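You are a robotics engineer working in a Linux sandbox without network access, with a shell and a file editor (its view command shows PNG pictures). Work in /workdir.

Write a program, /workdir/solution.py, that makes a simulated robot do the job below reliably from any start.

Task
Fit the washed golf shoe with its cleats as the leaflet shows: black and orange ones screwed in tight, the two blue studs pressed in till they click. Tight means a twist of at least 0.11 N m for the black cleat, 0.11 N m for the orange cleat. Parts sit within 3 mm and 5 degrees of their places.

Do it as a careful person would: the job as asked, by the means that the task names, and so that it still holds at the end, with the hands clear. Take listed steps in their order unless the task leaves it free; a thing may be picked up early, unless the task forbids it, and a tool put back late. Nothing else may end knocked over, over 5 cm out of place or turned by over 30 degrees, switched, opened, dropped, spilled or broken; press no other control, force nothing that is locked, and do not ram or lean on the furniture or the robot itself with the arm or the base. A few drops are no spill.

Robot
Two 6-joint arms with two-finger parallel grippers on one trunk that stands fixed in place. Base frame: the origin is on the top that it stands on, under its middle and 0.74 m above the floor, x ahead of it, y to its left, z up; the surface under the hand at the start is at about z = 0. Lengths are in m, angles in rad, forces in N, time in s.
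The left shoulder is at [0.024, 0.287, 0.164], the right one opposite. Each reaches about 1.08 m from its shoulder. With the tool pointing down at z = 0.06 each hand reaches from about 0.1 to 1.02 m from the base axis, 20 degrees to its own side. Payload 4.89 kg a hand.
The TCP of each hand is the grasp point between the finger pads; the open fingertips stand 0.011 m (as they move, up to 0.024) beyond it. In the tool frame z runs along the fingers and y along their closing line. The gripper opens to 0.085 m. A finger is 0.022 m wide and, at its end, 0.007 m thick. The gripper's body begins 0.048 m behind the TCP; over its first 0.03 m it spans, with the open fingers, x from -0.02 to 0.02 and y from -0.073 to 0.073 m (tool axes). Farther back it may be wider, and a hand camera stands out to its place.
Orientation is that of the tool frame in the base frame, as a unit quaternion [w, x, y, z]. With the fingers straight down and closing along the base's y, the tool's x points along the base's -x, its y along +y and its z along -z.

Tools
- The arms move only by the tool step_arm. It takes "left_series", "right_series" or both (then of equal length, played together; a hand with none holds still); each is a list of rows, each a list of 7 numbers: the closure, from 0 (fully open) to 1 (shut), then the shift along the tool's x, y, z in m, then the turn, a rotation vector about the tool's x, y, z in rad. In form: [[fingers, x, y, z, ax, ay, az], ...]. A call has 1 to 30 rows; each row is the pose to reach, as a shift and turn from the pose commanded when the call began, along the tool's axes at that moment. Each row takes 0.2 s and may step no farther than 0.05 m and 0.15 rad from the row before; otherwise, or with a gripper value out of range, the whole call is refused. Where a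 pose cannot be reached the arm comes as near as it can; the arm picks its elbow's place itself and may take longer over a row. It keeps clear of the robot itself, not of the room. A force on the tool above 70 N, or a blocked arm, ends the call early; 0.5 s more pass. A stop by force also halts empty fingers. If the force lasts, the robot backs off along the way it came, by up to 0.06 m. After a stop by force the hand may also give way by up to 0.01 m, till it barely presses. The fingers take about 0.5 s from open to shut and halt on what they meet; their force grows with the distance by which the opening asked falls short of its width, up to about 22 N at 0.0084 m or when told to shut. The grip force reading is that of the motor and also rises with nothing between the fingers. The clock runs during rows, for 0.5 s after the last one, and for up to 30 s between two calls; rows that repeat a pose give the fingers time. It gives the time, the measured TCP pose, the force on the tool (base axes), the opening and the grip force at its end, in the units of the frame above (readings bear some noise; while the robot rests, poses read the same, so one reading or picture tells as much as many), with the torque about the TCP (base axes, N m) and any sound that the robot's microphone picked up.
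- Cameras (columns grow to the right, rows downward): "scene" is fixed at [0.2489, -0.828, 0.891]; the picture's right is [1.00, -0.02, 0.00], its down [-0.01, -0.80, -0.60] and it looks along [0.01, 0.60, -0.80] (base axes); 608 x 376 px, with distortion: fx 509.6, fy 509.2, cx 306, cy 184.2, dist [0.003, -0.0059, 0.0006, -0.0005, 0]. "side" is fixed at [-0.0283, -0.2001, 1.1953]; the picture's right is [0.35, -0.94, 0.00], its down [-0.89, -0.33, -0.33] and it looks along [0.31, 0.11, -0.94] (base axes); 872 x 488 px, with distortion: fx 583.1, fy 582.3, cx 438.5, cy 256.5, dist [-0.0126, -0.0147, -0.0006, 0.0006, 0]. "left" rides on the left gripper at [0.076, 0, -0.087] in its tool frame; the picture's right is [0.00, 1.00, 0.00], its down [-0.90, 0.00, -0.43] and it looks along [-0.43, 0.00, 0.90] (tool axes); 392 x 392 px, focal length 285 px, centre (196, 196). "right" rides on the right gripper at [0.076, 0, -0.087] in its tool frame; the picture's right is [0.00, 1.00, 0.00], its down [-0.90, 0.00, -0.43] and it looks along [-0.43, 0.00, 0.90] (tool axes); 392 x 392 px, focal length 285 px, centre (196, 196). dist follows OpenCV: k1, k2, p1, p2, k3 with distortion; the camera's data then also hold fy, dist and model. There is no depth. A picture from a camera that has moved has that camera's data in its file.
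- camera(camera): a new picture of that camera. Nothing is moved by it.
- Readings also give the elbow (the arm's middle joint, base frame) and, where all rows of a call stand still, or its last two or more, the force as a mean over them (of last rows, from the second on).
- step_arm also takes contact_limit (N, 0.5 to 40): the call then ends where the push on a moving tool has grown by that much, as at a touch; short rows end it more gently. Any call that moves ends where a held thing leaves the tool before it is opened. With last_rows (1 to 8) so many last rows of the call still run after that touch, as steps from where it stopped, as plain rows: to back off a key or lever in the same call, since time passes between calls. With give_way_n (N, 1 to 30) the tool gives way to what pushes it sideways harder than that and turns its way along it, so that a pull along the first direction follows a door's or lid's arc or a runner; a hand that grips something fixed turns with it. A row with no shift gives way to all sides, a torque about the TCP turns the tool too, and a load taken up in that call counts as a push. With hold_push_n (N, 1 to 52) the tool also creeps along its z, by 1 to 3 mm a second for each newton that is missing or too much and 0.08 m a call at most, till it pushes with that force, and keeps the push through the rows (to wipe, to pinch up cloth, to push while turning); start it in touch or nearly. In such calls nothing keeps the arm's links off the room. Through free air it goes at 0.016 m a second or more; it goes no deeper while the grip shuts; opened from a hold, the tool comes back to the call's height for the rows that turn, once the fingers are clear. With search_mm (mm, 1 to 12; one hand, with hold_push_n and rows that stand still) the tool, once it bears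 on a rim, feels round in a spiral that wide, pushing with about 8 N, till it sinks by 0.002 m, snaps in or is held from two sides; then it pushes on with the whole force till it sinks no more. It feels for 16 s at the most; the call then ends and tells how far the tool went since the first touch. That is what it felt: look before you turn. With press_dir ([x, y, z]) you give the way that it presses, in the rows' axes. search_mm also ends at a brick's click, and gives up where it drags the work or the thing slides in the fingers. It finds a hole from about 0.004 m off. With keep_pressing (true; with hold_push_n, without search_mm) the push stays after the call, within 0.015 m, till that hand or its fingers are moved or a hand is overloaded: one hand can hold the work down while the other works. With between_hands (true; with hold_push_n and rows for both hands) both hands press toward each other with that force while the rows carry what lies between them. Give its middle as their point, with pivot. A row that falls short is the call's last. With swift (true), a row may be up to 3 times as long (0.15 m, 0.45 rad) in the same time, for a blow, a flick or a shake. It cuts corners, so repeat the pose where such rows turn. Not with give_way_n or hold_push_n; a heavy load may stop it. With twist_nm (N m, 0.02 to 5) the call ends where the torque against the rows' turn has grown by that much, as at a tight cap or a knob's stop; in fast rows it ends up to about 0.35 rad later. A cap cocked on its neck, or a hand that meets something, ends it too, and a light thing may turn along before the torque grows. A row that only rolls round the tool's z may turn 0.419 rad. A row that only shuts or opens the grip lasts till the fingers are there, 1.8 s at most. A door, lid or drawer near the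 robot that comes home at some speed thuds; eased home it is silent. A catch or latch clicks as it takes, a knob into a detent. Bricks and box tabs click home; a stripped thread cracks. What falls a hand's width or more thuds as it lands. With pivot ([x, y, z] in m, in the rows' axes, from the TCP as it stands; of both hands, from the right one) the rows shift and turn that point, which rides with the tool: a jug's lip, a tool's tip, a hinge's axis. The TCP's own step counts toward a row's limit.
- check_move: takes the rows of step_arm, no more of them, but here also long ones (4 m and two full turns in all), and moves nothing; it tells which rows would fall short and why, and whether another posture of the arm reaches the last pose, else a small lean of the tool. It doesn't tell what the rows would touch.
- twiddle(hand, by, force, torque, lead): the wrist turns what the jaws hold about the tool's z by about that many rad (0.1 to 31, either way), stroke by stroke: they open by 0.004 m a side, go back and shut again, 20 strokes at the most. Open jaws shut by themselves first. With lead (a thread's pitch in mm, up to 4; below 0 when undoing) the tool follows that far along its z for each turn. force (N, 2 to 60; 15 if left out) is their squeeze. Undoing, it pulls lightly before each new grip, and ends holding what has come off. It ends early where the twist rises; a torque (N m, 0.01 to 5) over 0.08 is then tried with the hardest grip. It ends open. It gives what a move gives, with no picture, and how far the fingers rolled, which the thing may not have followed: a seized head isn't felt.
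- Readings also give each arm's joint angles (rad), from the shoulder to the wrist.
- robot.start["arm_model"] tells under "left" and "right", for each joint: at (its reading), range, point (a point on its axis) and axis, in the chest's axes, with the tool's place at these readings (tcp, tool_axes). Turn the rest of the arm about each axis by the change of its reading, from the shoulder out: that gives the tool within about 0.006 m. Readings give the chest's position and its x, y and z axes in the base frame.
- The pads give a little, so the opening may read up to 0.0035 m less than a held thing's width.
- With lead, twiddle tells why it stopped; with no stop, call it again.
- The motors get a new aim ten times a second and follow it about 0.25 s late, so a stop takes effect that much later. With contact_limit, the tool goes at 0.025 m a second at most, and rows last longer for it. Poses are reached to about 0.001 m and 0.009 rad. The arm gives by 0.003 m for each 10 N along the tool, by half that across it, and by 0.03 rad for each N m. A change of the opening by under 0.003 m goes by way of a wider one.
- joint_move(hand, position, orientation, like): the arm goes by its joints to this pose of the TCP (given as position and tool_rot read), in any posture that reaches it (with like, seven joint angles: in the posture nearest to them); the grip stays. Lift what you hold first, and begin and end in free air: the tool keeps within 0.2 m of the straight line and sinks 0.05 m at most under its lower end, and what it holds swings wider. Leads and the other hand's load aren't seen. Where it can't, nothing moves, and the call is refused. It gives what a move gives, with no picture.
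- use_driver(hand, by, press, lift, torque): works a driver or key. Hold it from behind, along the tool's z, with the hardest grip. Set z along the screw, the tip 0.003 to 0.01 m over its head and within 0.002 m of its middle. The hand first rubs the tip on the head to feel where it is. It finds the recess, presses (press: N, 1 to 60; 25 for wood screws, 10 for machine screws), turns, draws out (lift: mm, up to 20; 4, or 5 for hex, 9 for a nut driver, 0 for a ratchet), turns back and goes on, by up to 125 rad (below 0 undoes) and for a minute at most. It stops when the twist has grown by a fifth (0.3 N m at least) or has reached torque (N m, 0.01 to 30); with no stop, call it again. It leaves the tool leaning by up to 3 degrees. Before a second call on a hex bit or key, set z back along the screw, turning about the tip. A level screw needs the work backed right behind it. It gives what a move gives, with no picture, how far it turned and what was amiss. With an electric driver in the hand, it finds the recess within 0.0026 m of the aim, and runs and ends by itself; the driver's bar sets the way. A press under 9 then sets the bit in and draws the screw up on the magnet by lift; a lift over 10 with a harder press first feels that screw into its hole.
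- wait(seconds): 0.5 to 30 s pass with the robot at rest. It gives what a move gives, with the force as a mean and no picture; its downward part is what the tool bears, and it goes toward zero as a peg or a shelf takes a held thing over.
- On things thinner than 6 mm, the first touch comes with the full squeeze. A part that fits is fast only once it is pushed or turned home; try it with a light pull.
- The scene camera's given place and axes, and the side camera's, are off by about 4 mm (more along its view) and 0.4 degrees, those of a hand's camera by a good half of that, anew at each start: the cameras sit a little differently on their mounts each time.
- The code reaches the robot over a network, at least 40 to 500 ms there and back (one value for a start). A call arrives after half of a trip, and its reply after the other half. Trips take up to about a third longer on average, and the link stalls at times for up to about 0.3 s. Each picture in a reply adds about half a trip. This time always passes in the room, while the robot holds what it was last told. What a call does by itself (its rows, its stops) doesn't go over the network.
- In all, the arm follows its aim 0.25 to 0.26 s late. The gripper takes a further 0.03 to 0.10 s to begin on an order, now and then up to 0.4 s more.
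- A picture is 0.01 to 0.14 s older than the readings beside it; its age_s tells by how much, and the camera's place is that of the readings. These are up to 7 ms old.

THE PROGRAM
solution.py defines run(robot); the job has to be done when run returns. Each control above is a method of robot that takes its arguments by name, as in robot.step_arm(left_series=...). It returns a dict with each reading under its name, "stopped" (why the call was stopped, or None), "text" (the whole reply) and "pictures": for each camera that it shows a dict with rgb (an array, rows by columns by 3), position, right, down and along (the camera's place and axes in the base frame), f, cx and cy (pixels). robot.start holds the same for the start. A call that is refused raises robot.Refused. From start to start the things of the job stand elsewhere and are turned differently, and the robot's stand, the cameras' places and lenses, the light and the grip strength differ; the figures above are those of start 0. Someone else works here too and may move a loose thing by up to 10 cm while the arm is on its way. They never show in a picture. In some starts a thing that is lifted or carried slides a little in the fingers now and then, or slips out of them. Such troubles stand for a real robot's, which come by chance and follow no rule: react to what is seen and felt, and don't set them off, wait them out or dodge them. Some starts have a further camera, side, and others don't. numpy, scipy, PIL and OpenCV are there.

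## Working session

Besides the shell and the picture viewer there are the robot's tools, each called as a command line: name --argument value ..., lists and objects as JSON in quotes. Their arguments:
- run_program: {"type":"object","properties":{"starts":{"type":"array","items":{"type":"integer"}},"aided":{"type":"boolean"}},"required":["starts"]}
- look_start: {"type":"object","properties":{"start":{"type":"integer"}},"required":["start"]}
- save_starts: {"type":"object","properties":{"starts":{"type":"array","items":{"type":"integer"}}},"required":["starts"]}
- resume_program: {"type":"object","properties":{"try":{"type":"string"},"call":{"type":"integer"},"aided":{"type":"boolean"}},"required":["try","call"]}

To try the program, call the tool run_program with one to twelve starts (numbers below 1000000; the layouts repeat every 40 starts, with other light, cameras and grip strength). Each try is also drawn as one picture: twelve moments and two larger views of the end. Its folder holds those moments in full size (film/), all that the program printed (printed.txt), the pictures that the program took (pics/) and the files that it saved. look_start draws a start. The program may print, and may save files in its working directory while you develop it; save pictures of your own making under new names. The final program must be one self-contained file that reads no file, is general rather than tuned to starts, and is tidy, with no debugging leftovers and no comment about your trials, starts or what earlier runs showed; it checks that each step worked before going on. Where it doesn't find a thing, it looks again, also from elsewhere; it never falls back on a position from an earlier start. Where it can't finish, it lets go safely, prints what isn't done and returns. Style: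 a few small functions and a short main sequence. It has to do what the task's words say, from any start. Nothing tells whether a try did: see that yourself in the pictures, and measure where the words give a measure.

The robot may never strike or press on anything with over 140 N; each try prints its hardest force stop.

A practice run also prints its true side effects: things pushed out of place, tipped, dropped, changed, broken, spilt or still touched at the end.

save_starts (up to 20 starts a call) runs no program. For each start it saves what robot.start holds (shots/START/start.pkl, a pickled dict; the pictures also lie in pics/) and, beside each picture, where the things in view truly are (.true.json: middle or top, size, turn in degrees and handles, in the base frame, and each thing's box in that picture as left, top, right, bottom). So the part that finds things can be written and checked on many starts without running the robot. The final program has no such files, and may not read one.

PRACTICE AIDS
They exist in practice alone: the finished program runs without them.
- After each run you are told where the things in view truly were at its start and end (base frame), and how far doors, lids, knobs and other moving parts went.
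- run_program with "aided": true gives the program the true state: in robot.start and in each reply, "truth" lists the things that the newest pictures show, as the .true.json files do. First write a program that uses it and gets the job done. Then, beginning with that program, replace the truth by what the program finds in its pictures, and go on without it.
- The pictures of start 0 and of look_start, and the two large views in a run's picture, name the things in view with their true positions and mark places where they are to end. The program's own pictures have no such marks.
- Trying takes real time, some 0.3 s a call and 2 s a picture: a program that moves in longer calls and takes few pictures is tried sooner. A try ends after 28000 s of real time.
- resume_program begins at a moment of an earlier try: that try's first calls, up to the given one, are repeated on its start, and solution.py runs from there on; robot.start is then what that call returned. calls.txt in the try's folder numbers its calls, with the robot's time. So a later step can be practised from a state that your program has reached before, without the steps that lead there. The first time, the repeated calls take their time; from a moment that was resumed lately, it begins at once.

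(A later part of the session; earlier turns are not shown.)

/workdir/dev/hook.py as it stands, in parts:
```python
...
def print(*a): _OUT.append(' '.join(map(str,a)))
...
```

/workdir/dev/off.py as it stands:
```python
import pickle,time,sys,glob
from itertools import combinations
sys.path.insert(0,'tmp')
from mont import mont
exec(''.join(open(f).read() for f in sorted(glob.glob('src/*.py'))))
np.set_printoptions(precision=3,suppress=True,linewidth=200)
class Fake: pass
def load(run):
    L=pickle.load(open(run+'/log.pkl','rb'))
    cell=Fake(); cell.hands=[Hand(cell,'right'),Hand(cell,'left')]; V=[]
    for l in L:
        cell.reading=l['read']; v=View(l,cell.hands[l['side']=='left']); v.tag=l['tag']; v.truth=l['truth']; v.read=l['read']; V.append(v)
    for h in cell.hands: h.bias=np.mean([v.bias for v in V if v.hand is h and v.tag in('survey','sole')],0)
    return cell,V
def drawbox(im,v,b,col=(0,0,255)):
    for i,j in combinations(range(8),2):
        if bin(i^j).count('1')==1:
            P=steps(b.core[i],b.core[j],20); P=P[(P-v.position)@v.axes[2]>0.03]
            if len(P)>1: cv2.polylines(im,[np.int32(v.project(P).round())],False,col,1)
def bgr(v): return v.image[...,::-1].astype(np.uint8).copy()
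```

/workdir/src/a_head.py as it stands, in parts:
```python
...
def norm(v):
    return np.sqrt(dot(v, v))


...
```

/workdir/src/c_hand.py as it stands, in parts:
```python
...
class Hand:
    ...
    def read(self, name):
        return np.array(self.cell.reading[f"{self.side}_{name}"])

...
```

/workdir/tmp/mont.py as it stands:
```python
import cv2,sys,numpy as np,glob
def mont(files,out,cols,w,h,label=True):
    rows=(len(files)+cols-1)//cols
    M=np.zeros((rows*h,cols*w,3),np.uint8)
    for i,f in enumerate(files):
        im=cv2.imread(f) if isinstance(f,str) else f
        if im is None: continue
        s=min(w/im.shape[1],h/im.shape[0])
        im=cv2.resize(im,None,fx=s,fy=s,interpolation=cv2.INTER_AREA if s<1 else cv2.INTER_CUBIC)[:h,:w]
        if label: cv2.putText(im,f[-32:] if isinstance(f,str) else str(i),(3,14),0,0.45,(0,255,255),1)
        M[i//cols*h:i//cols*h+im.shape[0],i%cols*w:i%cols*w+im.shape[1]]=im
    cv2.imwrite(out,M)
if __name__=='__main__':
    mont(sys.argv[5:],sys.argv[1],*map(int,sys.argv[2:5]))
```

```bash
cd /workdir && grep -v "^  screwed\|twid" runs/019_start9/out.txt | cut -c1-200 | sed -n '7,125p'; tail -5 runs/019_start2/out.txt | cut -c1-400
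```

```text
parts bla [ 402 -109   11] 1.00; bla [404  40  11] 0.99; bla [ 150 -179   11] 0.99; bla [252  64  11] 0.95; bla [ 570 -770   11] 0.73; ora [384 176  11] 1.05; ora [ 376 -429   11] 1.02; blu [190 -17  
== black [ 279.5 -102.   157.7] t=121.4
  fit black [ 150.3 -180.8   10.5] tilt 1 score 0.69 22 2 TRUE d [0.3 0.2 0.5] tilt 0
  close_in left cost 1.7 at [ 150.3 -180.8   33. ] z [  -0.    0. -100.] t=166.2
    shows 24 off 0.4 [-0.2 -0.4  0.2] score 0.70
  gripped 23.3 load [ 0.   0.  22.8] [-0.  0. -1.] 25 TRUE d [0.2 0.2 0. ] tilt 0
  close_in left cost 0.9 at [ 279.5 -102.   190.2] z [   0.    0. -100.] t=185.5
    shows 26 off 0.5 [-0.5 -0.1  0.8] score 0.58
  insert [ 0.1 -0.  -2. ] f [-0.1 -1.4 -0.1]
  fit black [ 279.4 -102.1  162.7] tilt 1 score 0.54 27 2 TRUE d [-0.6 -0.1  0.7] tilt 0
== black [ 335.5 -102.1  157.7] t=280.4
  fit black [404.6  39.3   9.9] tilt 0 score 0.63 29 2 TRUE d [-0.4 -0.7 -0.1] tilt 0
  close_in left cost 4.6 at [404.6  39.3  32.4] z [  -0.    0. -100.] t=302.2
    shows 31 off 0.3 [ 0.2 -0.1 -0.2] score 0.75
  gripped 23.4 load [ 0.4  0.  22.4] [-0. -0. -1.] 32 TRUE d [-0.4 -0.7  0. ] tilt 2
  close_in left cost 1.0 at [ 335.5 -102.1  190.2] z [   0.    0. -100.] t=324.8
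    shows 33 off 0.5 [-0.5  0.2  1.7] score 0.60
  insert [ 0.   0.1 -2.2] f [ 1.1 -0.2  1. ]
  fit black [ 335.5 -102.1  162.8] tilt 1 score 0.56 34 2 TRUE d [-0.5 -0.1  0.8] tilt 0
  close_in left cost 1.6 at [ 335.6 -102.1  185.3] z [   0.    0. -100.] t=413.2
  fit black [ 335.6 -102.   162.6] tilt 2 score 0.56 36 2 TRUE d [-0.4  0.   0.6] tilt 0
== black [ 276.8 -152.   157. ] t=446.4
  fit black [ 401.2 -109.9   10.5] tilt 0 score 0.63 38 2 TRUE d [0.2 0.1 0.5] tilt 0
  close_in left cost 4.6 at [ 406.3 -113.9   31.3] z [-33.3  26.1 -90.6] t=467.1
    shows 40 off 0.2 [ 0.2 -0.  -0.3] score 0.68
  gripped 23.5 load [-2.9  0.  21.5] [ 0.4  0.  -0.9] 41 TRUE d [0.3 0.1 0. ] tilt 1
  close_in left cost 1.4 at [366.5 340.   30.7] z [-42.1   0.  -90.7] t=482.5
  put down [ 0.7 -0.4 -0.1] tilt 0
  fit black [251.3  64.3  10.2] tilt 33 score 0.52 42 2 TRUE d [0.3 0.3 1.2] tilt 30
  fit black [251.2  64.2  10.2] tilt 33 score 0.57 42 3 TRUE d [0.2 0.2 1.2] tilt 30
  close_in left cost 4.1 at [251.8  72.9  30.1] z [ -8.9 -54.3 -83.5] t=519.8
    shows 45 off 0.1 [ 0.1  0.  -0.7] score 0.57
Trying again: the fingers met something on their way to the black part.
  fit black [360.2 339.7  10.2] tilt 1 score 0.64 46 2 TRUE d [ 0.2 -0.3  0.2] tilt 0
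  close_in left cost 1.3 at [360.3 339.7  32.7] z [   0.    0. -100.] t=545.9
    shows 48 off 0.4 [-0.3 -0.3  0. ] score 0.76
  gripped 23.0 load [-0.7  0.  22.5] [ 0.  0. -1.] 49 TRUE d [-0.6 -0.4  0. ] tilt 0
  close_in left cost 1.3 at [ 276.8 -152.   189.5] z [   0.    0. -100.] t=567.4
    shows 50 off 0.3 [-0.3  0.1  1.8] score 0.64
  insert [ 0.2 -0.1 -2.1] f [0.3 0.2 0.9]
  fit black [ 277.  -151.9  162.2] tilt 1 score 0.62 51 2 TRUE d [0.  0.1 1.2] tilt 0
== black [ 332.8 -152.1  157. ] t=667.9
  fit black [251.5  64.4  10.2] tilt 32 score 0.48 53 2 TRUE d [0.5 0.4 1.2] tilt 30
  fit black [251.4  64.3  10.2] tilt 32 score 0.53 53 3 TRUE d [0.4 0.3 1.2] tilt 30
  close_in right cost 3.8 at [251.2  72.9  30.2] z [ -5.2 -53.3 -84.4] t=705.1
    shows 56 off 0.1 [0.  0.1 0. ] score 0.56
Trying again: the fingers met something on their way to the black part.
  fit black [ 575.5 -782.6   31. ] tilt 62 score 0.11 57 2 TRUE d [ 298.5 -630.6 -130. ] tilt 0
  fit black [ 577.4 -777.1   36. ] tilt 81 score -0.05 57 3 TRUE d [ 300.4 -625.1 -125. ] tilt 0
  fit black [251.5  64.2  10. ] tilt 32 score 0.44 60 2 TRUE d [0.5 0.2 1. ] tilt 30
  fit black [251.6  64.3   9.9] tilt 31 score 0.51 60 3 TRUE d [0.6 0.3 0.9] tilt 30
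  close_in left cost 4.2 at [254.   72.9  29.8] z [ -5.3 -51.7 -85.5] t=809.9
    shows 63 off 0.0 [0. 0. 0.] score 0.50
Trying again: the fingers met something on their way to the black part.
  fit black [251.6  64.3   9.8] tilt 32 score 0.44 64 2 TRUE d [0.6 0.3 0.8] tilt 30
  fit black [251.5  64.4  10.1] tilt 31 score 0.51 64 3 TRUE d [0.5 0.4 1.1] tilt 30
  close_in left cost 3.7 at [250.9  72.7  30.2] z [ -3.3 -51.3 -85.8] t=849.0
    shows 67 off 0.3 [-0.2 -0.3 -1.7] score 0.55
Trying again: the fingers met something on their way to the black part.
  fit black [251.8  64.4   9.8] tilt 32 score 0.44 68 2 TRUE d [0.8 0.4 0.8] tilt 30
  fit black [251.6  64.5  10.1] tilt 32 score 0.51 68 3 TRUE d [0.6 0.5 1.1] tilt 30
  close_in left cost 4.7 at [250.9  73.   30.1] z [ -2.7 -52.2 -85.2] t=890.7
    shows 71 off 0.3 [-0.2  0.1 -0.6] score 0.56
Trying again: the fingers met something on their way to the black part.
  fit black [251.6  64.3  10. ] tilt 32 score 0.43 72 2 TRUE d [0.6 0.3 1. ] tilt 30
  fit black [251.6  64.4  10. ] tilt 31 score 0.51 72 3 TRUE d [0.6 0.4 1. ] tilt 30
  close_in left cost 3.7 at [253.2  72.9  30. ] z [ -1.6 -52.  -85.4] t=933.1
    shows 75 off 0.0 [0. 0. 0.] score 0.49
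Trying again: the fingers met something on their way to the black part.
  fit black [251.4  64.3  10.1] tilt 32 score 0.44 76 2 TRUE d [0.4 0.3 1.1] tilt 30
  fit black [251.4  64.4  10. ] tilt 31 score 0.51 76 3 TRUE d [0.4 0.4 1. ] tilt 30
  close_in left cost 4.3 at [251.1  72.6  30.1] z [ -4.3 -50.8 -86. ] t=972.8
    shows 79 off 0.1 [-0.  -0.1 -0.8] score 0.56
Trying again: the fingers met something on their way to the black part.
  fit black [251.7  64.4   9.7] tilt 32 score 0.45 80 2 TRUE d [0.7 0.4 0.7] tilt 30
  fit black [251.6  64.4  10.1] tilt 31 score 0.52 80 3 TRUE d [0.6 0.4 1.1] tilt 30
  close_in left cost 4.2 at [250.9  72.8  30.2] z [ -2.7 -51.3 -85.8] t=1019.9
    shows 83 off 0.2 [ 0.1 -0.2 -0. ] score 0.56
Trying again: the fingers met something on their way to the black part.
  fit black [251.6  64.5  10. ] tilt 31 score 0.43 84 2 TRUE d [0.6 0.5 1. ] tilt 30
  fit black [251.6  64.4   9.9] tilt 30 score 0.51 84 3 TRUE d [0.6 0.4 0.9] tilt 30
  close_in left cost 4.7 at [251.   72.6  30.1] z [ -2.7 -50.4 -86.3] t=1055.4
    shows 87 off 0.4 [ 0.2 -0.3 -1.2] score 0.57
Trying again: the fingers met something on their way to the black part.
  fit black [251.7  64.1   9.5] tilt 32 score 0.45 88 2 TRUE d [0.7 0.1 0.5] tilt 30
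  fit black [251.5  64.3   9.8] tilt 32 score 0.52 88 3 TRUE d [0.5 0.3 0.8] tilt 30
  close_in left cost 6.9 at [251.5  74.1  29.5] z [ -3.6 -52.  -85.3] t=1103.0
    shows 91 off 0.3 [ 0.2  0.1 -0.1] score 0.57
  gripped 22.7 load [ 2.6  0.  23.9] [-0. -0. -1.] 92 TRUE d [-0.4  1.3  0.9] tilt 30
  close_in left cost 1.0 at [362.4 339.1  33.9] z [   0.2   -0.1 -100. ] t=1124.8
  put down [-0.2  0.9  1.6] tilt 0
  fit black [361.  343.3   9.9] tilt 31 score 0.59 93 2 TRUE d [-0.   0.3  0.9] tilt 30
  fit black [361.1 343.4   9.9] tilt 30 score 0.57 93 3 TRUE d [0.1 0.4 0.9] tilt 30
  close_in left cost 3.5 at [364.6 350.6  30.2] z [-17.1 -47.2 -86.5] t=1172.0
    shows 96 off 0.1 [-0.  -0.  -0.5] score 0.65
  gripped 23.5 load [ 3.1  0.  21.7] [-0. -0. -1.] 97 TRUE d [0.1 0.4 0.9] tilt 30
  close_in left cost 1.2 at [362.9 338.9  31.7] z [   0.1   -0.  -100. ] t=1188.9
  put down [-0.4 -0.3  0.5] tilt 0
  fit black [359.9 339.2  10.5] tilt 0 score 0.62 98 2 TRUE d [-0.1  0.2  0.5] tilt 0
  close_in left cost 1.2 at [359.9 339.3  33. ] z [  -0.    0. -100.] t=1220.0
    shows 100 off 0.5 [ 0.2 -0.4  1.1] score 0.78
  gripped 23.7 load [-0.3  0.  20.7] [ 0. -0. -1.] 101 TRUE d [-0.3  0.2  0. ] tilt 1
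  close_in left cost 1.2 at [ 332.8 -152.1  189.5] z [   0.    0. -100.] t=1240.8
    shows 102 off 0.4 [0.1 0.5 0.5] score 0.64
  insert [-0.   0.3 -2.5] f [0.4 1.1 0.4]
  fit black [ 333.2 -151.8  162.3] tilt 1 score 0.53 103 2 TRUE d [0.2 0.2 1.3] tilt 0
  close_in right cost 2.0 at [ 333.1 -151.8  184.8] z [   0.    0. -100.] t=1345.4
  fit black [ 332.9 -152.1  161.9] tilt 1 score 0.68 105 2 TRUE d [-0.1 -0.1  0.9] tilt 0
== orange [283.5 -12.  157.7] t=1378.3
  fit orange [ 376.9 -431.5   10.3] tilt 2 score 0.65 107 2 TRUE d [-0.1 -0.5  0.3] tilt 0
  close_in right cost 1.1 at [ 376.9 -431.6   32.8] z [  -0.   -0. -100.] t=1399.3
    shows 109 off 0.4 [ 0.1 -0.4 -4.8] score 0.78
  gripped 23.7 load [ 0.3  0.  22.3] [ 0. -0. -1.] 110 TRUE d [-0.3 -0.5  0. ] tilt 1
  close_in right cost 1.1 at [283.5 -12.  190.2] z [   0.    0. -100.] t=1419.9
    shows 111 off 0.0 [0. 0. 0.] score 0.47
  insert [ 0.  -0.  -2.2] f [-0.1 -0.1  0.5]
  fit orange [283.7 -12.  162.6] tilt 2 score 0.63 112 2 TRUE d [ 0.7 -0.   0.6] tilt 0
  close_in right cost 1.7 at [283.6 -12.1 185.1] z [   0.    0. -100.] t=1509.4
  fit orange [283.6 -12.2 162.4] tilt 2 score 0.61 114 2 TRUE d [ 0.6 -0.2  0.4] tilt 0
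   no free way for the left arm
While clearing away: no hand can get there.
   [127|311.9] step stopped in row 9 (left hand): the held thing left the tool; the commanded pose is now the measured one
While clearing away: the left arm was held up on its way.
Not done: black in middle 1, black in middle 2, black in front 1, black in front 2, orange in heel 1, orange in heel 2, blue in heel, blue in toe
```

```bash
cd /workdir && cat > tmp/h1.py <<'E'
exec(open('dev/off.py').read())
np.set_printoptions(precision=1)
NAMES={'black':'black cleat','orange':'orange cleat','blue':'blue push-in stud'}
ims=[]
for run in sys.argv[1:]:
    L=pickle.load(open(run+'/log.pkl','rb'))
    for n,l in enumerate(L):
        if l['load'] is None: continue
        p=np.array(l['read'][l['side']+'_position']); R=Rotation.from_quat(np.roll(l['read'][l['side']+'_tool_rot'],-1)).as_matrix()
        T=[t for t in l['now'] or [] if t['name']==NAMES[l['load'][0]]]
        if T:
            t=min(T,key=lambda t:norm(p-t['centre'])); print(run[5:],n,l['tag'],l['load'][0],'true-load',((t['centre']-p)@R-l['load'][1])*1000,'tilt',t['tilt'])
        ims.append(l['rgb'][170:300,131:261,::-1].copy())
mont(ims,'tmp/m.png',8,195,195)
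E
python tmp/h1.py runs/019_start2 runs/019_start0
```

```text
019_start2 25 pick black black true-load [-0.6 -0.1 -0. ] tilt 1
019_start2 26  black true-load [ 0.4 -0.1  2. ] tilt 1
019_start2 30 pick black black true-load [-0.1  0.7 -0.1] tilt 1
019_start0 25 pick black black true-load [-0.2 -0.5  0. ] tilt 0
019_start0 26  black true-load [-0.4  0.1  0. ] tilt 0
019_start0 32 pick black black true-load [ 0.1 -0.7 -0. ] tilt 1
019_start0 33  black true-load [-1.5  0.6  0.9] tilt 1
019_start0 41 pick black black true-load [0.4 0.  0.2] tilt 0
019_start0 45 pick black black true-load [ 0.1 -0.5 -0. ] tilt 0
019_start0 46  black true-load [-0.1  0.2  0.1] tilt 0
019_start0 54 pick black black true-load [0.4 0.3 0. ] tilt 0
019_start0 55  black true-load [-0.   0.1  0.2] tilt 1
019_start0 63 pick orange orange true-load [-0.2  0.3  0. ] tilt 2
019_start0 64  orange true-load [ 0.1  0.2 -0.3] tilt 3
019_start0 70 pick orange orange true-load [0.3 0.4 0.1] tilt 1
019_start0 74 pick orange orange true-load [-0.3 -0.3  0. ] tilt 0
019_start0 75  orange true-load [ 0.  -0.1  0.4] tilt 0
019_start0 81 pick blue blue true-load [-0.5 -0.1 -0. ] tilt 2
019_start0 82  blue true-load [ 0.1 -0.2  0.6] tilt 2
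019_start0 89 pick blue blue true-load [ 0.3 -0.2  0.2] tilt 1
019_start0 93 pick blue blue true-load [ 0.4 -0.2 -0. ] tilt 1
019_start0 94  blue true-load [ 0.4  0.6 -0.4] tilt 1
```

View /workdir/tmp/m.png

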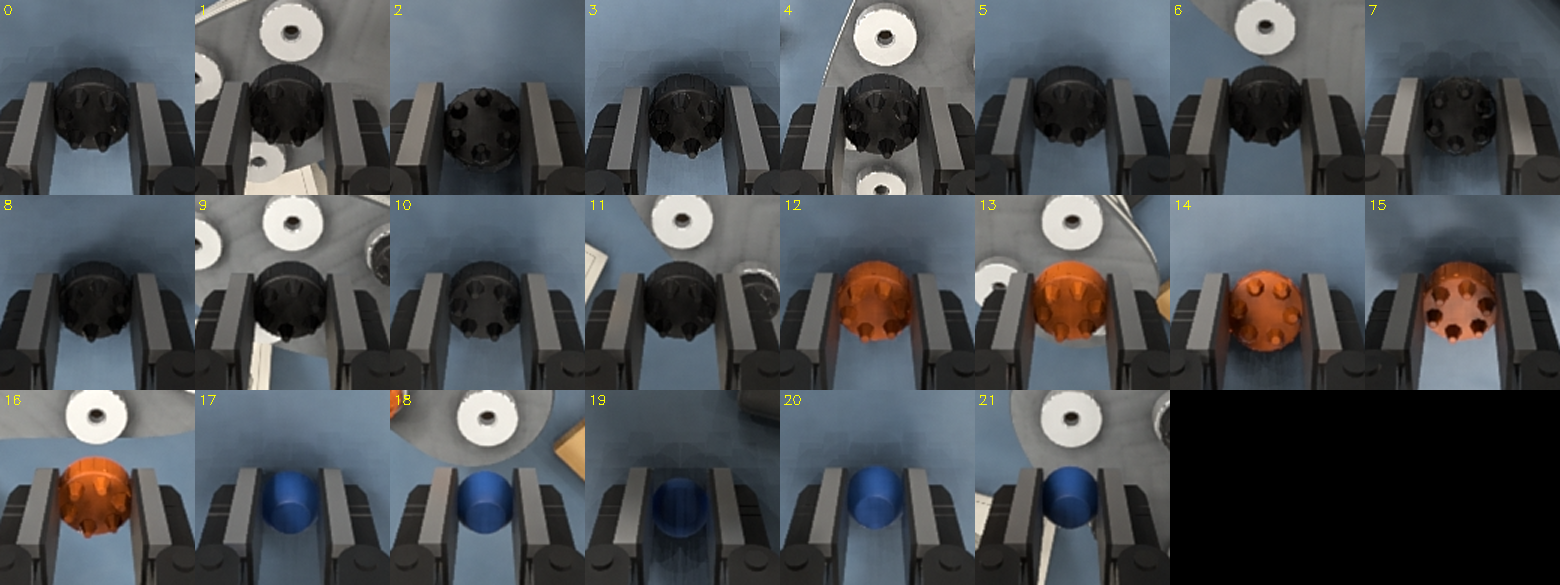

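```bash
cd /workdir; wc -l src/*.py; cat src/a_head.py src/b_arm.py src/c_hand.py
```

```text
   43 src/a_head.py
  149 src/b_arm.py
  136 src/c_hand.py
   89 src/d_view.py
  120 src/e_scene.py
  192 src/f_part.py
  189 src/g_cell.py
  158 src/h_grip.py
  136 src/i_job.py
 1212 total
"""Fit a golf shoe with its cleats and studs, in the order that the leaflet shows."""
from contextlib import contextmanager
from dataclasses import dataclass, field
from itertools import product

import cv2
import numpy as np
from scipy import ndimage, optimize
from scipy.sparse.csgraph import shortest_path
from scipy.spatial.transform import Rotation

X, Y, Z = np.eye(3)
DOWN = np.diag([-1.0, 1.0, -1.0])


def turn(vector):
    return Rotation.from_rotvec(vector).as_matrix()


def norm(v):
    return np.sqrt(dot(v, v))


def unit(v):
    return v / norm(v)[..., None]


def dot(a, b):
    return np.einsum("...i,...i", a, b)


def heading(angle):
    return np.stack([np.cos(angle), np.sin(angle), np.zeros_like(angle)], -1)


def slant(azimuth, lean):
    """The direction that leans this many degrees from the vertical toward an azimuth."""
    return heading(np.radians(azimuth)) * np.sin(np.radians(lean)) + Z * np.cos(np.radians(lean))


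def steps(a, b, count):
    return np.linspace(np.asarray(a, float), np.asarray(b, float), count)


# ---------------------------------------------------------------- the arms' geometry

SHOULDER = np.array([0.06, -0.42, 0.164])  # of the right arm; the left one is its mirror image
MIRROR = {"right": np.array([1.0, 1, 1]), "left": np.array([1.0, -1, 1])}
UPPER_ARM, FOREARM, WRIST_OFFSET, WRIST, HAND = 0.425, 0.392, 0.134, 0.1, 0.242
JOINT_LOW = np.array([-2.9, -1.6, 0.15, -1.1, 0.3, -3.0])
JOINT_HIGH = np.array([2.9, 1.9, 2.82, 4.7, 2.84, 3.0])
FINGERTIP = 0.024  # beyond the TCP
SELF_GAP = 0.028  # that the robot keeps from its own arms


def inverse(side, position, rot):
    """Joint angles for tool poses, elbow up; NaN where there are none."""
    m = MIRROR[side]
    x, z = rot[..., 0] * m, rot[..., 2] * m
    wrist = position * m - HAND * z - SHOULDER
    with np.errstate(invalid="ignore", divide="ignore"):
        pan = np.arctan2(wrist[..., 1], wrist[..., 0]) - np.arcsin(WRIST_OFFSET / norm(wrist[..., :2]))
        out, across = heading(pan), heading(pan + np.pi / 2)
        link = unit(np.cross(z, across))
        reach, rise = dot(wrist - WRIST * link, out), dot(wrist - WRIST * link, Z)
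        elbow = np.arccos((reach**2 + rise**2 - UPPER_ARM**2 - FOREARM**2) / (2 * UPPER_ARM * FOREARM))
        lift = np.arctan2(reach, rise) - np.arctan2(FOREARM * np.sin(elbow), UPPER_ARM + FOREARM * np.cos(elbow))
        pitch = lift + elbow + np.arctan2(link[..., 2], dot(link, out))
        roll = np.arctan2(-dot(x, np.cross(z, link)), -dot(x, link))
        q = np.stack([pan, lift, elbow, pitch, np.arccos(dot(z, across)), roll], -1)
    return np.where(((q > JOINT_LOW) & (q < JOINT_HIGH)).all(-1, keepdims=True), q, np.nan)


def forward(side, q):
    """Tool position, tool rotation and the links (as capsules) at these joint angles."""
    pan, lift, bend, pitch, swing, roll = np.moveaxis(q[..., None], -2, 0)
    out, across = heading(pan[..., 0]), heading(pan[..., 0] + np.pi / 2)
    elbow = SHOULDER + UPPER_ARM * (out * np.sin(lift) + Z * np.cos(lift))
    end = elbow + FOREARM * (out * np.sin(lift + bend) + Z * np.cos(lift + bend))
    link = out * np.cos(lift + bend - pitch) - Z * np.sin(lift + bend - pitch)
    z = np.cos(swing) * across + np.sin(swing) * np.cross(across, link)
    x = -np.cos(roll) * link - np.sin(roll) * np.cross(z, link)
    knuckle = end + WRIST_OFFSET * across
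    wrist = knuckle + WRIST * link
    base, m = SHOULDER + 0 * out, MIRROR[side]
    links = [(base - 0.164 * Z, base, 0.066), (base, base + 0.16 * across, 0.062),
             (base + 0.138 * across, elbow + 0.138 * across, 0.054), (elbow, elbow + 0.15 * across, 0.06),
             (elbow + 0.007 * across, end + 0.007 * across, 0.042), (end - 0.02 * across, knuckle, 0.043),
             (knuckle - 0.025 * link, wrist, 0.043), (wrist - 0.025 * z, wrist + 0.125 * z, 0.041)]
    rot = np.stack([x * m, np.cross(z * m, x * m), z * m], -1)
    return (wrist + HAND * z) * m, rot, [(a * m, b * m, r) for a, b, r in links]


def hand_spheres(opening):
    """The gripper and its camera as spheres (x, y, z, radius) in the tool frame."""
    h = opening / 2
    finger = [(x, h + 0.0035, z, 0.0035) for x in (-0.0078, 0, 0.0078) for z in (0.021, 0.014, 0.007)]
    finger += [(x, h + 0.007, z, 0.008) for x in (-0.005, 0.005) for z in (-0.002, -0.012)]
    finger += list(steps((0, h + 0.014, -0.024, 0.015), (0, 0.055, -0.069, 0.018), 4))
    finger += [(0, 0.022, -0.066, 0.022), (0, 0.018, -0.088, 0.024), (-0.046, 0.007, -0.09, 0.014),
               (-0.046, 0.007, -0.108, 0.014)]
    body = [(0, 0, -0.066, 0.021), (0, 0, -0.112, 0.039), (0.083, 0, -0.097, 0.02), (0.055, 0, -0.114, 0.01)]
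    return np.vstack([finger, np.array(finger) * [1, -1, 1, 1], body])


class Capsule:
    def __init__(self, a, b, radius):
        self.core, self.radius = np.stack([a, b], -2).astype(float), radius

    def distance(self, p):
        a, span = self.core[..., :1, :], np.diff(self.core, axis=-2)
        along = np.clip(dot(p - a, span) / dot(span, span), 0, 1)
        return norm(p - a - along[..., None] * span) - self.radius


class Box:
    def __init__(self, low, high, radius=0.0, origin=np.zeros(3), rot=np.eye(3), ceiling=np.inf):
        self.middle, self.rot, self.radius, self.ceiling = origin + rot @ np.add(low, high) / 2, rot, radius, ceiling
        self.half = np.subtract(high, low) / 2 - radius
        self.core = self.middle + (np.array(list(product((-1, 1), repeat=3))) * self.half) @ rot.T

    def distance(self, p):
        d = np.abs((p - self.middle) @ self.rot) - self.half
        return np.maximum(norm(np.maximum(d, 0)) + np.minimum(d.max(-1), 0) - self.radius, p[..., 2] - self.ceiling)


class Cylinder:
    def __init__(self, foot, radius, height):
        self.foot, self.size, self.radius = foot, np.array([radius, height]), 0.0
        self.core = np.vstack([foot + radius * heading(np.arange(16) * np.pi / 8) + z * Z for z in (0, height)])

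    def distance(self, p):
        d = np.stack([norm((p - self.foot)[..., :2]), p[..., 2]], -1) - self.size
        return norm(np.maximum(d, 0)) + np.minimum(d.max(-1), 0)


MAST = [Cylinder(np.zeros(3), 0.051, 0.078), Box((-0.125, -0.03, 0.075), (0.077, 0.03, 0.122)),
        Capsule((0, 0, 0.11), (-0.16, 0, 0.78), 0.023), Box((-0.2, -0.11, 0.74), (-0.05, 0.11, 0.9))]


def clearance(side, q, opening, obstacles):
    """For each row of joint angles, the least gap from the arm to the obstacles and to itself."""
    solved = np.isfinite(q).all(1)
    position, rot, links = forward(side, q[solved])
    hand = hand_spheres(opening)
    centres = [position[:, None] + np.einsum("nij,kj->nki", rot, hand[:, :3])]
    radii = [hand[:, 3]]
    for (a, b, radius), count in zip(links[:0:-1], (6, 4, 5, 11, 3, 9, 3)):
        centres.append(np.moveaxis(steps(a, b, count), 0, 1))
        radii.append(np.full(count, radius))
    ends = np.cumsum([len(r) for r in radii])
    centres, radii = np.concatenate(centres, 1), np.concatenate(radii)
    checks = [(shape, ends[-1]) for shape in obstacles]
    checks += [(Capsule(a, b, radius + SELF_GAP), ends[3]) for a, b, radius in links[:3]] + [(Capsule(*links[4]), ends[0])]
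    gaps = np.full(len(q), -1.0)
    gaps[solved] = np.min([(shape.distance(centres[:, :n]) - radii[:n]).min(1) for shape, n in checks], 0)
    return gaps


def route(side, start, goal, opening, obstacles):
    """Joint waypoints from start to goal that keep clear of the obstacles, or None."""
    ends = np.array([start, goal])
    end_gaps, (end_places, end_rots, _) = clearance(side, ends, opening, obstacles), forward(side, ends)

    def is_free(q):
        leeway = 0.8 * end_gaps - 0.001 + 0.1 * norm(forward(side, q)[0][:, None] - end_places) ** 1.5 / 0.1**0.5
        return clearance(side, q, opening, obstacles) >= np.minimum(0.03, leeway.min(1))

    nodes = [inverse(side, place + length * away, rot) for place, rot in zip(end_places, end_rots)
             for away in (Z, -rot[:, 2], unit(Z - rot[:, 2]), *heading(np.arange(6) * np.pi / 3) + 0.5 * Z)
             for length in (0.05, 0.12, 0.22)]
    high = np.random.default_rng(0).normal([0, -0.1, 1.55, 1.45, 1.57, 0], [0.4, 0.25, 0.3, 0.4, 0.3, 0.3], (30, 6))
    high[:, [0, 5]] += steps(start, goal, 30)[:, [0, 5]]
    nodes = np.vstack([nodes, np.clip(high, JOINT_LOW, JOINT_HIGH)])
    nodes = np.vstack([ends, nodes[is_free(nodes)]])
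    length = 0.1 + norm((nodes[:, None] - nodes) * [2, 2, 2, 1, 1, 0.5])
    tried = set()
    for _ in range(400):
        before, path = shortest_path(length, "D", indices=0, return_predecessors=True)[1], [1]
        while path[0] > 0:
            path.insert(0, before[path[0]])
        if path[0] < 0:
            break
        untried = [edge for edge in zip(path, path[1:]) if edge not in tried]
        if not untried:
            return nodes[path]
        for a, b in untried:
            tried |= {(a, b), (b, a)}
            if not is_free(steps(nodes[a], nodes[b], int(20 * length[a, b]) + 6)).all():
                length[a, b] = length[b, a] = np.inf
    return None


# ---------------------------------------------------------------- moving a hand

LENS = np.array([0.0757, 0, -0.087])  # the hand camera's place and axes in the tool frame
LENS_AXES = np.array([[0, 1, 0], [-0.9027, 0, -0.4303], [-0.4303, 0, 0.9027]])
PARKED = np.array([-1.6, -0.25, 1.7, 1.45, 1.57, 0])
OPEN = 0.085


class Trouble(Exception):
    """A step didn't work."""


class Hand:
    def __init__(self, cell, side):
        self.cell, self.side = cell, side
        self.width = OPEN  # the opening that is asked for
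        self.load = None  # the part that it holds, in the tool frame
        self.table_colour = np.zeros(3)  # as its camera sees it
        self.bias = np.zeros(6)  # turn and shift from the camera's given pose to that of the arm's readings
        self.mount = np.zeros(6)  # turn and shift of the camera on its mount

    def read(self, name):
        return np.array(self.cell.reading[f"{self.side}_{name}"])

    @property
    def position(self):
        return self.read("position")

    @property
    def rot(self):
        return Rotation.from_quat(np.roll(self.read("tool_rot"), -1)).as_matrix()

    @property
    def joints(self):
        return np.delete(self.read("joint angles"), 2)

    @property
    def other(self):
        return self.cell.hands[self.side == "right"]

    def shapes(self, joints, gap=0.0):
        position, rot, links = forward(self.side, joints)
        hand = Box(np.subtract((-0.06, -0.073, -0.12), gap), np.add((0.1, 0.073, FINGERTIP), gap), 0.01, position, rot)
        return [Capsule(a, b, radius + gap) for a, b, radius in links] + [hand]

    def obstacles(self, leave_out=None):
        """What is in this arm's way while the other one is parked."""
        return self.cell.shapes(leave_out) + self.other.shapes(PARKED, SELF_GAP)

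    def series(self, positions, rots):
        shifts, turns = (positions - self.position) @ self.rot, Rotation.from_matrix(self.rot.T @ rots).as_rotvec()
        closure = np.full(len(shifts), np.clip(1 - self.width / OPEN, 0, 1))
        return {f"{self.side}_series": np.column_stack([closure, shifts, turns]).tolist()}

    def follow(self, positions, rots, stride, **options):
        """Run along a densely sampled path, easing into its end. Tell whether it got there without a stop."""
        turns = Rotation.from_matrix(rots[:-1].transpose(0, 2, 1) @ rots[1:]).magnitude()
        run = np.cumsum(np.r_[0, np.maximum(norm(np.diff(positions, axis=0)) / stride, turns / 0.125)])
        marks = np.r_[np.linspace(0, run[-1], int(run[-1]) + 2)[1:-1], run[-1] - min(run[-1], 1) * np.array([0.4, 0.15, 0.05, 0])]
        rows = np.minimum(np.searchsorted(run, marks), len(run) - 1)
        for chunk in np.array_split(rows, len(rows) // 24 + 1):
            reply = self.cell.call("step_arm", **self.series(positions[chunk], rots[chunk]), **options)
            if reply["stopped"] or norm(self.position - positions[chunk[-1]]) > 0.015:
                return False
        return True

    def move(self, position, rot=None, stride=0.02, **options):
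        """Move in a straight line."""
        swing = Rotation.from_matrix(self.rot.T @ (self.rot if rot is None else rot)).as_rotvec()
        return self.follow(steps(self.position, position, 1000), self.rot @ turn(steps(0 * X, swing, 1000)), stride, **options)

    def settle(self, position, rot):
        """Work off the last millimetre that friction leaves."""
        for _ in range(4):
            if norm(position - self.position) < 0.0005:
                break
            self.move(position + 0.2 * (self.position - position), rot)

    def travel(self, goal):
        """Go round the obstacles to these joint angles, the slower the closer they are."""
        opening = max(self.width, self.read("opening"))
        obstacles = self.cell.shapes() + self.other.shapes(self.other.joints, SELF_GAP)
        path = route(self.side, self.joints, goal, opening, obstacles)
        if path is None:
            raise Trouble(f"no free way for the {self.side} arm")
        q = np.vstack([steps(a, b, 1000) for a, b in zip(path, path[1:])])
        stride = np.clip(np.repeat(clearance(self.side, q[10::20], opening, obstacles), 20), 0.004, 0.04)
        if not self.follow(*forward(self.side, q)[:2], stride[1:]):
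            raise Trouble(f"the {self.side} arm was held up on its way")

    def set_width(self, *widths):
        """Open or shut the fingers by way of these widths."""
        rows = [[float(np.clip(1 - w / OPEN, 0, 1)), 0, 0, 0, 0, 0, 0] for w in widths]
        self.width = widths[-1]
        return self.cell.call("step_arm", **{f"{self.side}_series": rows + rows[-1:]})

    def park(self):
        if np.abs(self.joints - PARKED).max() > 0.05:
            self.travel(PARKED)

    def take_over(self):
        """Have the other arm wait out of the way."""
        self.other.park()
        self.cell.active = self

    def go_to_first(self, choices):
        """Travel to the first of these joint angles that the arm gets to, and tell which it is; else None."""
        for i, q in enumerate(choices[:4]):
            try:
                self.take_over()
                self.travel(q)
                return i
            except Trouble as trouble:
                print('  ',trouble)#DEV
                if self.load and not self.holds():
                    raise
        return None

    def holds(self):
        """Whether the fingers are shut on something as wide as the load."""
        return bool(self.load) and -0.004 < self.read("opening") - self.load.model.width < 0.002

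    def look(self):
        return View(self.cell.robot.camera(camera=self.side)["pictures"][self.side], self)

    def look_at(self, target, eyes, costs=0.0):
        """A picture of the target from the handiest of these camera places, or None if none is free."""
        along = np.repeat(unit(target - np.array(eyes)), 6, 0)
        right = unit(np.cross(along, heading(np.resize(np.arange(6) * np.pi / 3, len(along)) + 0.01)))
        rots = np.stack([right, np.cross(along, right), along], -1) @ LENS_AXES
        q = inverse(self.side, np.repeat(eyes, 6, 0) - rots @ LENS, rots)
        cost = np.repeat(costs + np.zeros(len(eyes)), 6) + norm((q - self.joints) * [1, 1, 1, 1, 1, 0.4]) + abs(q[:, 4] - np.pi / 2)
        cost[clearance(self.side, q, max(self.width, self.read("opening")), self.obstacles()) < 0.015] = np.nan
        return None if self.go_to_first(q[np.argsort(cost)[:np.isfinite(cost).sum()]]) is None else self.look()
```

```bash
cd /workdir; cat src/d_view.py src/e_scene.py
```

```text
# ---------------------------------------------------------------- pictures

GREEN, BLUE = 1, 2
BALL = unit(np.array([d for d in product((-1.0, 0, 1), repeat=3) if any(d)]))


class View:
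    """A hand camera's picture, with the pose that it was taken from."""

    def __init__(self, picture, hand):
        self.hand, self.image = hand, picture["rgb"].astype(np.float32)
        self.focal, self.middle = picture["f"], np.array([picture["cx"], picture["cy"]]) - 0.5
        self.given_position = np.array(picture["position"])
        self.given_axes = Rotation.from_matrix([picture["right"], picture["down"], picture["along"]]).as_matrix()
        self.bias = np.r_[Rotation.from_matrix(hand.rot @ LENS_AXES.T @ self.given_axes).as_rotvec(),
                          hand.position + hand.rot @ LENS - self.given_position]
        self.fingers = np.zeros(self.image.shape[:2], np.uint8)
        for *centre, radius in hand_spheres(hand.read("opening")):
            x, y, depth = LENS_AXES @ (centre - LENS)
            if depth > 0.045:
                pixel = np.int32(self.middle + self.focal * np.array([x, y]) / depth)
                cv2.circle(self.fingers, pixel, int(self.focal * (radius + 0.002) / depth), 1, -1)
        self.arms = hand.shapes(hand.joints)[:5] + hand.other.shapes(hand.other.joints)
        self.soft = np.log(cv2.GaussianBlur(self.image, (0, 0), 0.7) + 6)
        self.light = self.soft.mean(2)

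    def redder(self, channel):
        """By how much red outweighs this channel more than it does on the bare table."""
        colour = self.soft - self.hand.table_colour
        return colour[..., 0] - colour[..., channel]

    @property
    def position(self):
        return self.given_position + self.hand.bias[3:] + self.hand.mount[3:] @ self.given_axes

    @property
    def axes(self):
        return turn(self.hand.mount[:3]) @ self.given_axes @ turn(-self.hand.bias[:3])

    def project(self, points):
        local = (points - self.position) @ self.axes.T
        return self.middle + self.focal * local[..., :2] / np.maximum(local[..., 2:], 0.005)

    def rays(self, pixels):
        return np.concatenate([(pixels - self.middle) / self.focal, np.ones_like(pixels[..., :1])], -1) @ self.axes

    def on_plane(self, pixels, height):
        rays = self.rays(pixels)
        return self.position + rays * (height - self.position[2]) / np.minimum(rays[..., 2:], -1e-3)

    def sample(self, layer, points):
        """The values of a layer of this picture at a 2D array of points; NaN out of the frame."""
        pixels = self.project(points).astype(np.float32)
        return cv2.remap(np.float32(layer), pixels, None, cv2.INTER_LINEAR, borderValue=np.nan)

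    def hidden(self, shapes):
        """The pixels that the robot or these shapes may cover."""
        mask = self.fingers.copy()
        for shape in self.arms + MAST + shapes:
            points = (shape.core[:, None] + BALL * (1.05 * shape.radius + 0.001)).reshape(-1, 3)
            points = (points[:, None] + np.linspace(0, 1, 8)[:, None] * (shape.core.mean(0) - points)[:, None]).reshape(-1, 3)
            points = points[(points - self.position) @ self.axes[2] > 0.03]
            if len(points):
                cv2.fillConvexPoly(mask, cv2.convexHull(np.int32(self.project(points).round())), 1)
        return mask > 0


GRID_STEP = 0.002
GRID = np.stack(np.meshgrid(np.arange(-0.1, 0.8, GRID_STEP), np.arange(-0.8, 0.8, GRID_STEP), [0.0], indexing="ij"), -1)[:, :, 0]


def overhead(views, height, layer, shapes):
    """A map of a level plane: the mean of layer(view) over the views that see each place."""
    maps = np.array([v.sample(np.where(v.hidden(shapes), np.nan, layer(v)), GRID + height * Z) for v in views])
    return np.nansum(maps, 0) / (np.isfinite(maps).sum(0) + 0.1)


def best_match(plan, inside, outside, reach, yaws):
    """Where a pattern's inside stands out most from its outside in a map: contrast, origin and rotation."""
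    span = np.arange(-round(reach / GRID_STEP), round(reach / GRID_STEP) + 1) * GRID_STEP
    points = np.stack(np.meshgrid(span, span, [0.0], indexing="ij"), -1)[:, :, 0]
    matches = []
    for rot in turn(np.radians(yaws)[:, None] * Z):
        a, b = inside(points @ rot), outside(points @ rot)
        contrast = cv2.filter2D(np.float32(plan), -1, np.float32(a / a.sum() - b / b.sum()), borderType=cv2.BORDER_CONSTANT)
        matches.append((contrast.max(), GRID.reshape(-1, 3)[contrast.argmax()], rot))
    return max(matches, key=lambda match: match[0])


# ---------------------------------------------------------------- the shoe and what stands round it

# The shoe's frame lies on the table under the middle of the sole, with y toward the heel.
SOCKETS = {"heel": (0.0, 0.113, 0.1578), "heel 1": (-0.0245, 0.069, 0.1578), "heel 2": (0.0245, 0.069, 0.1578),
           "middle 1": (-0.0284, -0.021, 0.1578), "middle 2": (0.0276, -0.021, 0.1578),
           "front 1": (-0.031, -0.071, 0.1571), "front 2": (0.025, -0.071, 0.1571), "toe": (-0.0054, -0.113, 0.1505)}
LAYOUT = np.array(list(SOCKETS.values()))
SOLE, BOSS_RADIUS = LAYOUT[:, 2].max(), 0.0134
SHOE = [((-0.05, 0.003, 0.05), (0.05, 0.139, 0.175), 0.022), ((-0.049, -0.092, 0.068), (0.044, 0.053, 0.19), 0.036),
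        ((-0.047, -0.144, 0.088), (0.041, -0.037, 0.19), 0.04), ((-0.022, 0.061, -0.02), (0.022, 0.105, 0.07), 0.02)]
STAND = [((-0.046, 0.027, 0), (0.046, 0.139, 0.011), 0), ((-0.013, 0.002, 0), (0.013, 0.164, 0.007), 0)]
STAND_PLACES = [(0, 0.156, 0.017), (0, 0.01, 0.017)] + list(product((-0.032, 0.032), (0.042, 0.083, 0.124), [0.021]))
WALL = 0.39  # behind the stand
RACK_HALF, RACK_HEIGHT = 0.047, 0.014
LEAFLET_HALF, LEAFLET_LENGTH, LEAFLET_LEAN = 0.21, 0.31, np.radians(32)


def find_shoe(views):
    """The shoe's origin and rotation, by the pattern of its white sockets; None if it isn't in view."""
    def off_socket(p):
        return norm(p[..., None, :2] - LAYOUT[:, :2]).min(-1)

    def rings(view):
        return np.clip(view.light - cv2.GaussianBlur(view.light, (0, 0), 8), -0.3, 0.3)

    contrast, origin, rot = best_match(
        overhead(views, LAYOUT[0, 2], rings, []), lambda p: abs(off_socket(p) - 0.0085) < 0.004,
        lambda p: (abs(off_socket(p) - 0.018) < 0.003) | (off_socket(p) < 0.003), 0.14, np.arange(0, 360, 2))
    print('shoe',contrast)#DEV
    return (origin, rot) if contrast > 0.1 else None


def rim_points(view, centre, play):
    """The pixels of a socket's rim, sought within play of where it is expected."""
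    spokes = heading(np.linspace(0, 2 * np.pi, 48, endpoint=False))
    radii = BOSS_RADIUS + np.arange(-play, play, 5e-5)
    profile = view.sample(np.where(view.fingers, np.nan, view.image.mean(2)), centre + spokes[:, None] * radii[:, None])
    if np.isnan(profile).any():
        return np.zeros((0, 2))
    fall = -ndimage.gaussian_filter1d(profile, 5, axis=1, order=1)
    sharp = (fall.max(1) > 0.005 * profile[:, 0]) & (profile[:, 0] > 0.8 * np.median(profile[:, 0]))
    return view.project(centre + spokes * radii[fall.argmax(1), None])[sharp]


def calibrate(views, hands, origin, rot):
    """Fit the shoe's pose and both cameras' mounts to the sockets' rims. Return the pose and the typical misfit."""
    def sockets(x):
        for hand, mount in zip(hands, x[5:].reshape(-1, 6)):
            hand.mount = mount.copy()
        return origin + x[:3] + LAYOUT @ (turn(x[3] * Z) @ rot).T

    def misfit(x):
        centres = sockets(x)
        gaps = [norm(v.on_plane(pixels, centres[k, 2, None]) - centres[k]) - BOSS_RADIUS - x[4] for v, pixels, k in rims]
        return 1000 * np.concatenate(gaps + [0.3 * x[5:]])

    x = np.zeros(5 + 6 * len(hands))
    for play in (0.006, 0.004, 0.002, 0.002):
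        found = [[rim_points(v, centre, play) for centre in sockets(x)] for v in views]
        rims = [(v, np.vstack(f), np.repeat(np.arange(len(f)), [len(p) for p in f])) for v, f in zip(views, found)]
        fit = optimize.least_squares(misfit, x, loss="soft_l1", f_scale=50 * play, x_scale=1e-3, max_nfev=40)
        x = fit.x
    sockets(x)
    print('calib',x*1000,len(fit.fun),np.median(np.abs(fit.fun)))#DEV
    return origin + x[:3], turn(x[3] * Z) @ rot, np.median(np.abs(fit.fun)) / 1000


def table_colour(views):
    """The table's colour in these pictures; it is bluer than most that stands on it."""
    table = GRID[80:300:8, 150:650:8]
    colours = np.stack([[v.sample(np.where(v.hidden([]), np.nan, v.soft[..., c]), table) for v in views] for c in range(3)], -1)
    colours = colours[np.isfinite(colours).all(-1)]
    return colours[np.argsort(colours[:, 0] - colours[:, BLUE])[len(colours) // 10:len(colours) // 2]].mean(0)


def wooden(view):
    return abs(view.redder(BLUE) - 1.0) < 0.4


def find_racks(views, shapes):
    """The wooden racks, as boxes."""
    def square(p):
        return np.abs(p).max(-1)

    plan = overhead(views, RACK_HEIGHT, wooden, shapes)
    racks = []
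    for _ in range(2):
        contrast, origin, rot = best_match(plan, lambda p: abs(square(p) - RACK_HALF + 0.006) < 0.006,
                                           lambda p: abs(square(p) - RACK_HALF - 0.006) < 0.006, 0.085, np.arange(0, 90, 2))
        print('rack',contrast,origin,np.degrees(np.arctan2(rot[1,0],rot[0,0])))#DEV
        if contrast > 0.35:
            racks.append(Box((-RACK_HALF, -RACK_HALF, 0), (RACK_HALF, RACK_HALF, RACK_HEIGHT), 0, origin, rot))
            plan[racks[-1].distance(GRID) < 0.01] = 0
    return racks


def find_leaflet(views, shapes):
    """The leaflet, as a leaning box, by the foot of its pale face; none if it isn't in view."""
    def foot(p):
        return np.maximum(-p[..., 0], np.abs(p[..., 1]) - LEAFLET_HALF)

    def pale(view):
        return (abs(view.redder(BLUE) - 0.4) < 0.22) & (view.light > np.median(view.light) + 0.15)

    contrast, origin, rot = best_match(
        overhead(views, 0.0, pale, shapes), lambda p: (abs(foot(p) + 0.008) < 0.008) & (p[..., 0] < 0.04),
        lambda p: (abs(foot(p) - 0.008) < 0.008) & (p[..., 0] < 0.04), 0.24, np.arange(-40, 41, 1.5))
    print('leaflet',contrast,origin,np.degrees(np.arctan2(rot[1,0],rot[0,0])))#DEV
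    low, high = (-0.005, -LEAFLET_HALF - 0.005, 0), (0.18, LEAFLET_HALF + 0.005, LEAFLET_LENGTH)
    return [Box(low, high, 0, origin, rot @ turn(LEAFLET_LEAN * Y))] if contrast > 0.35 else []


def find_carton(views, shapes):
    """The green carton of laces, as an upright cylinder; none if it isn't in view."""
    plan = overhead(views, 0.04, lambda v: v.image[..., 1] > 1.15 * v.image[..., ::2].max(2), shapes)
    contrast, origin, _ = best_match(plan, lambda p: norm(p) < 0.04, lambda p: norm(p) > 0.09, 0.1, [0])
    print('carton',contrast,origin)#DEV
    return [Cylinder(origin, 0.085, 0.07)] if contrast > 0.25 else []
```

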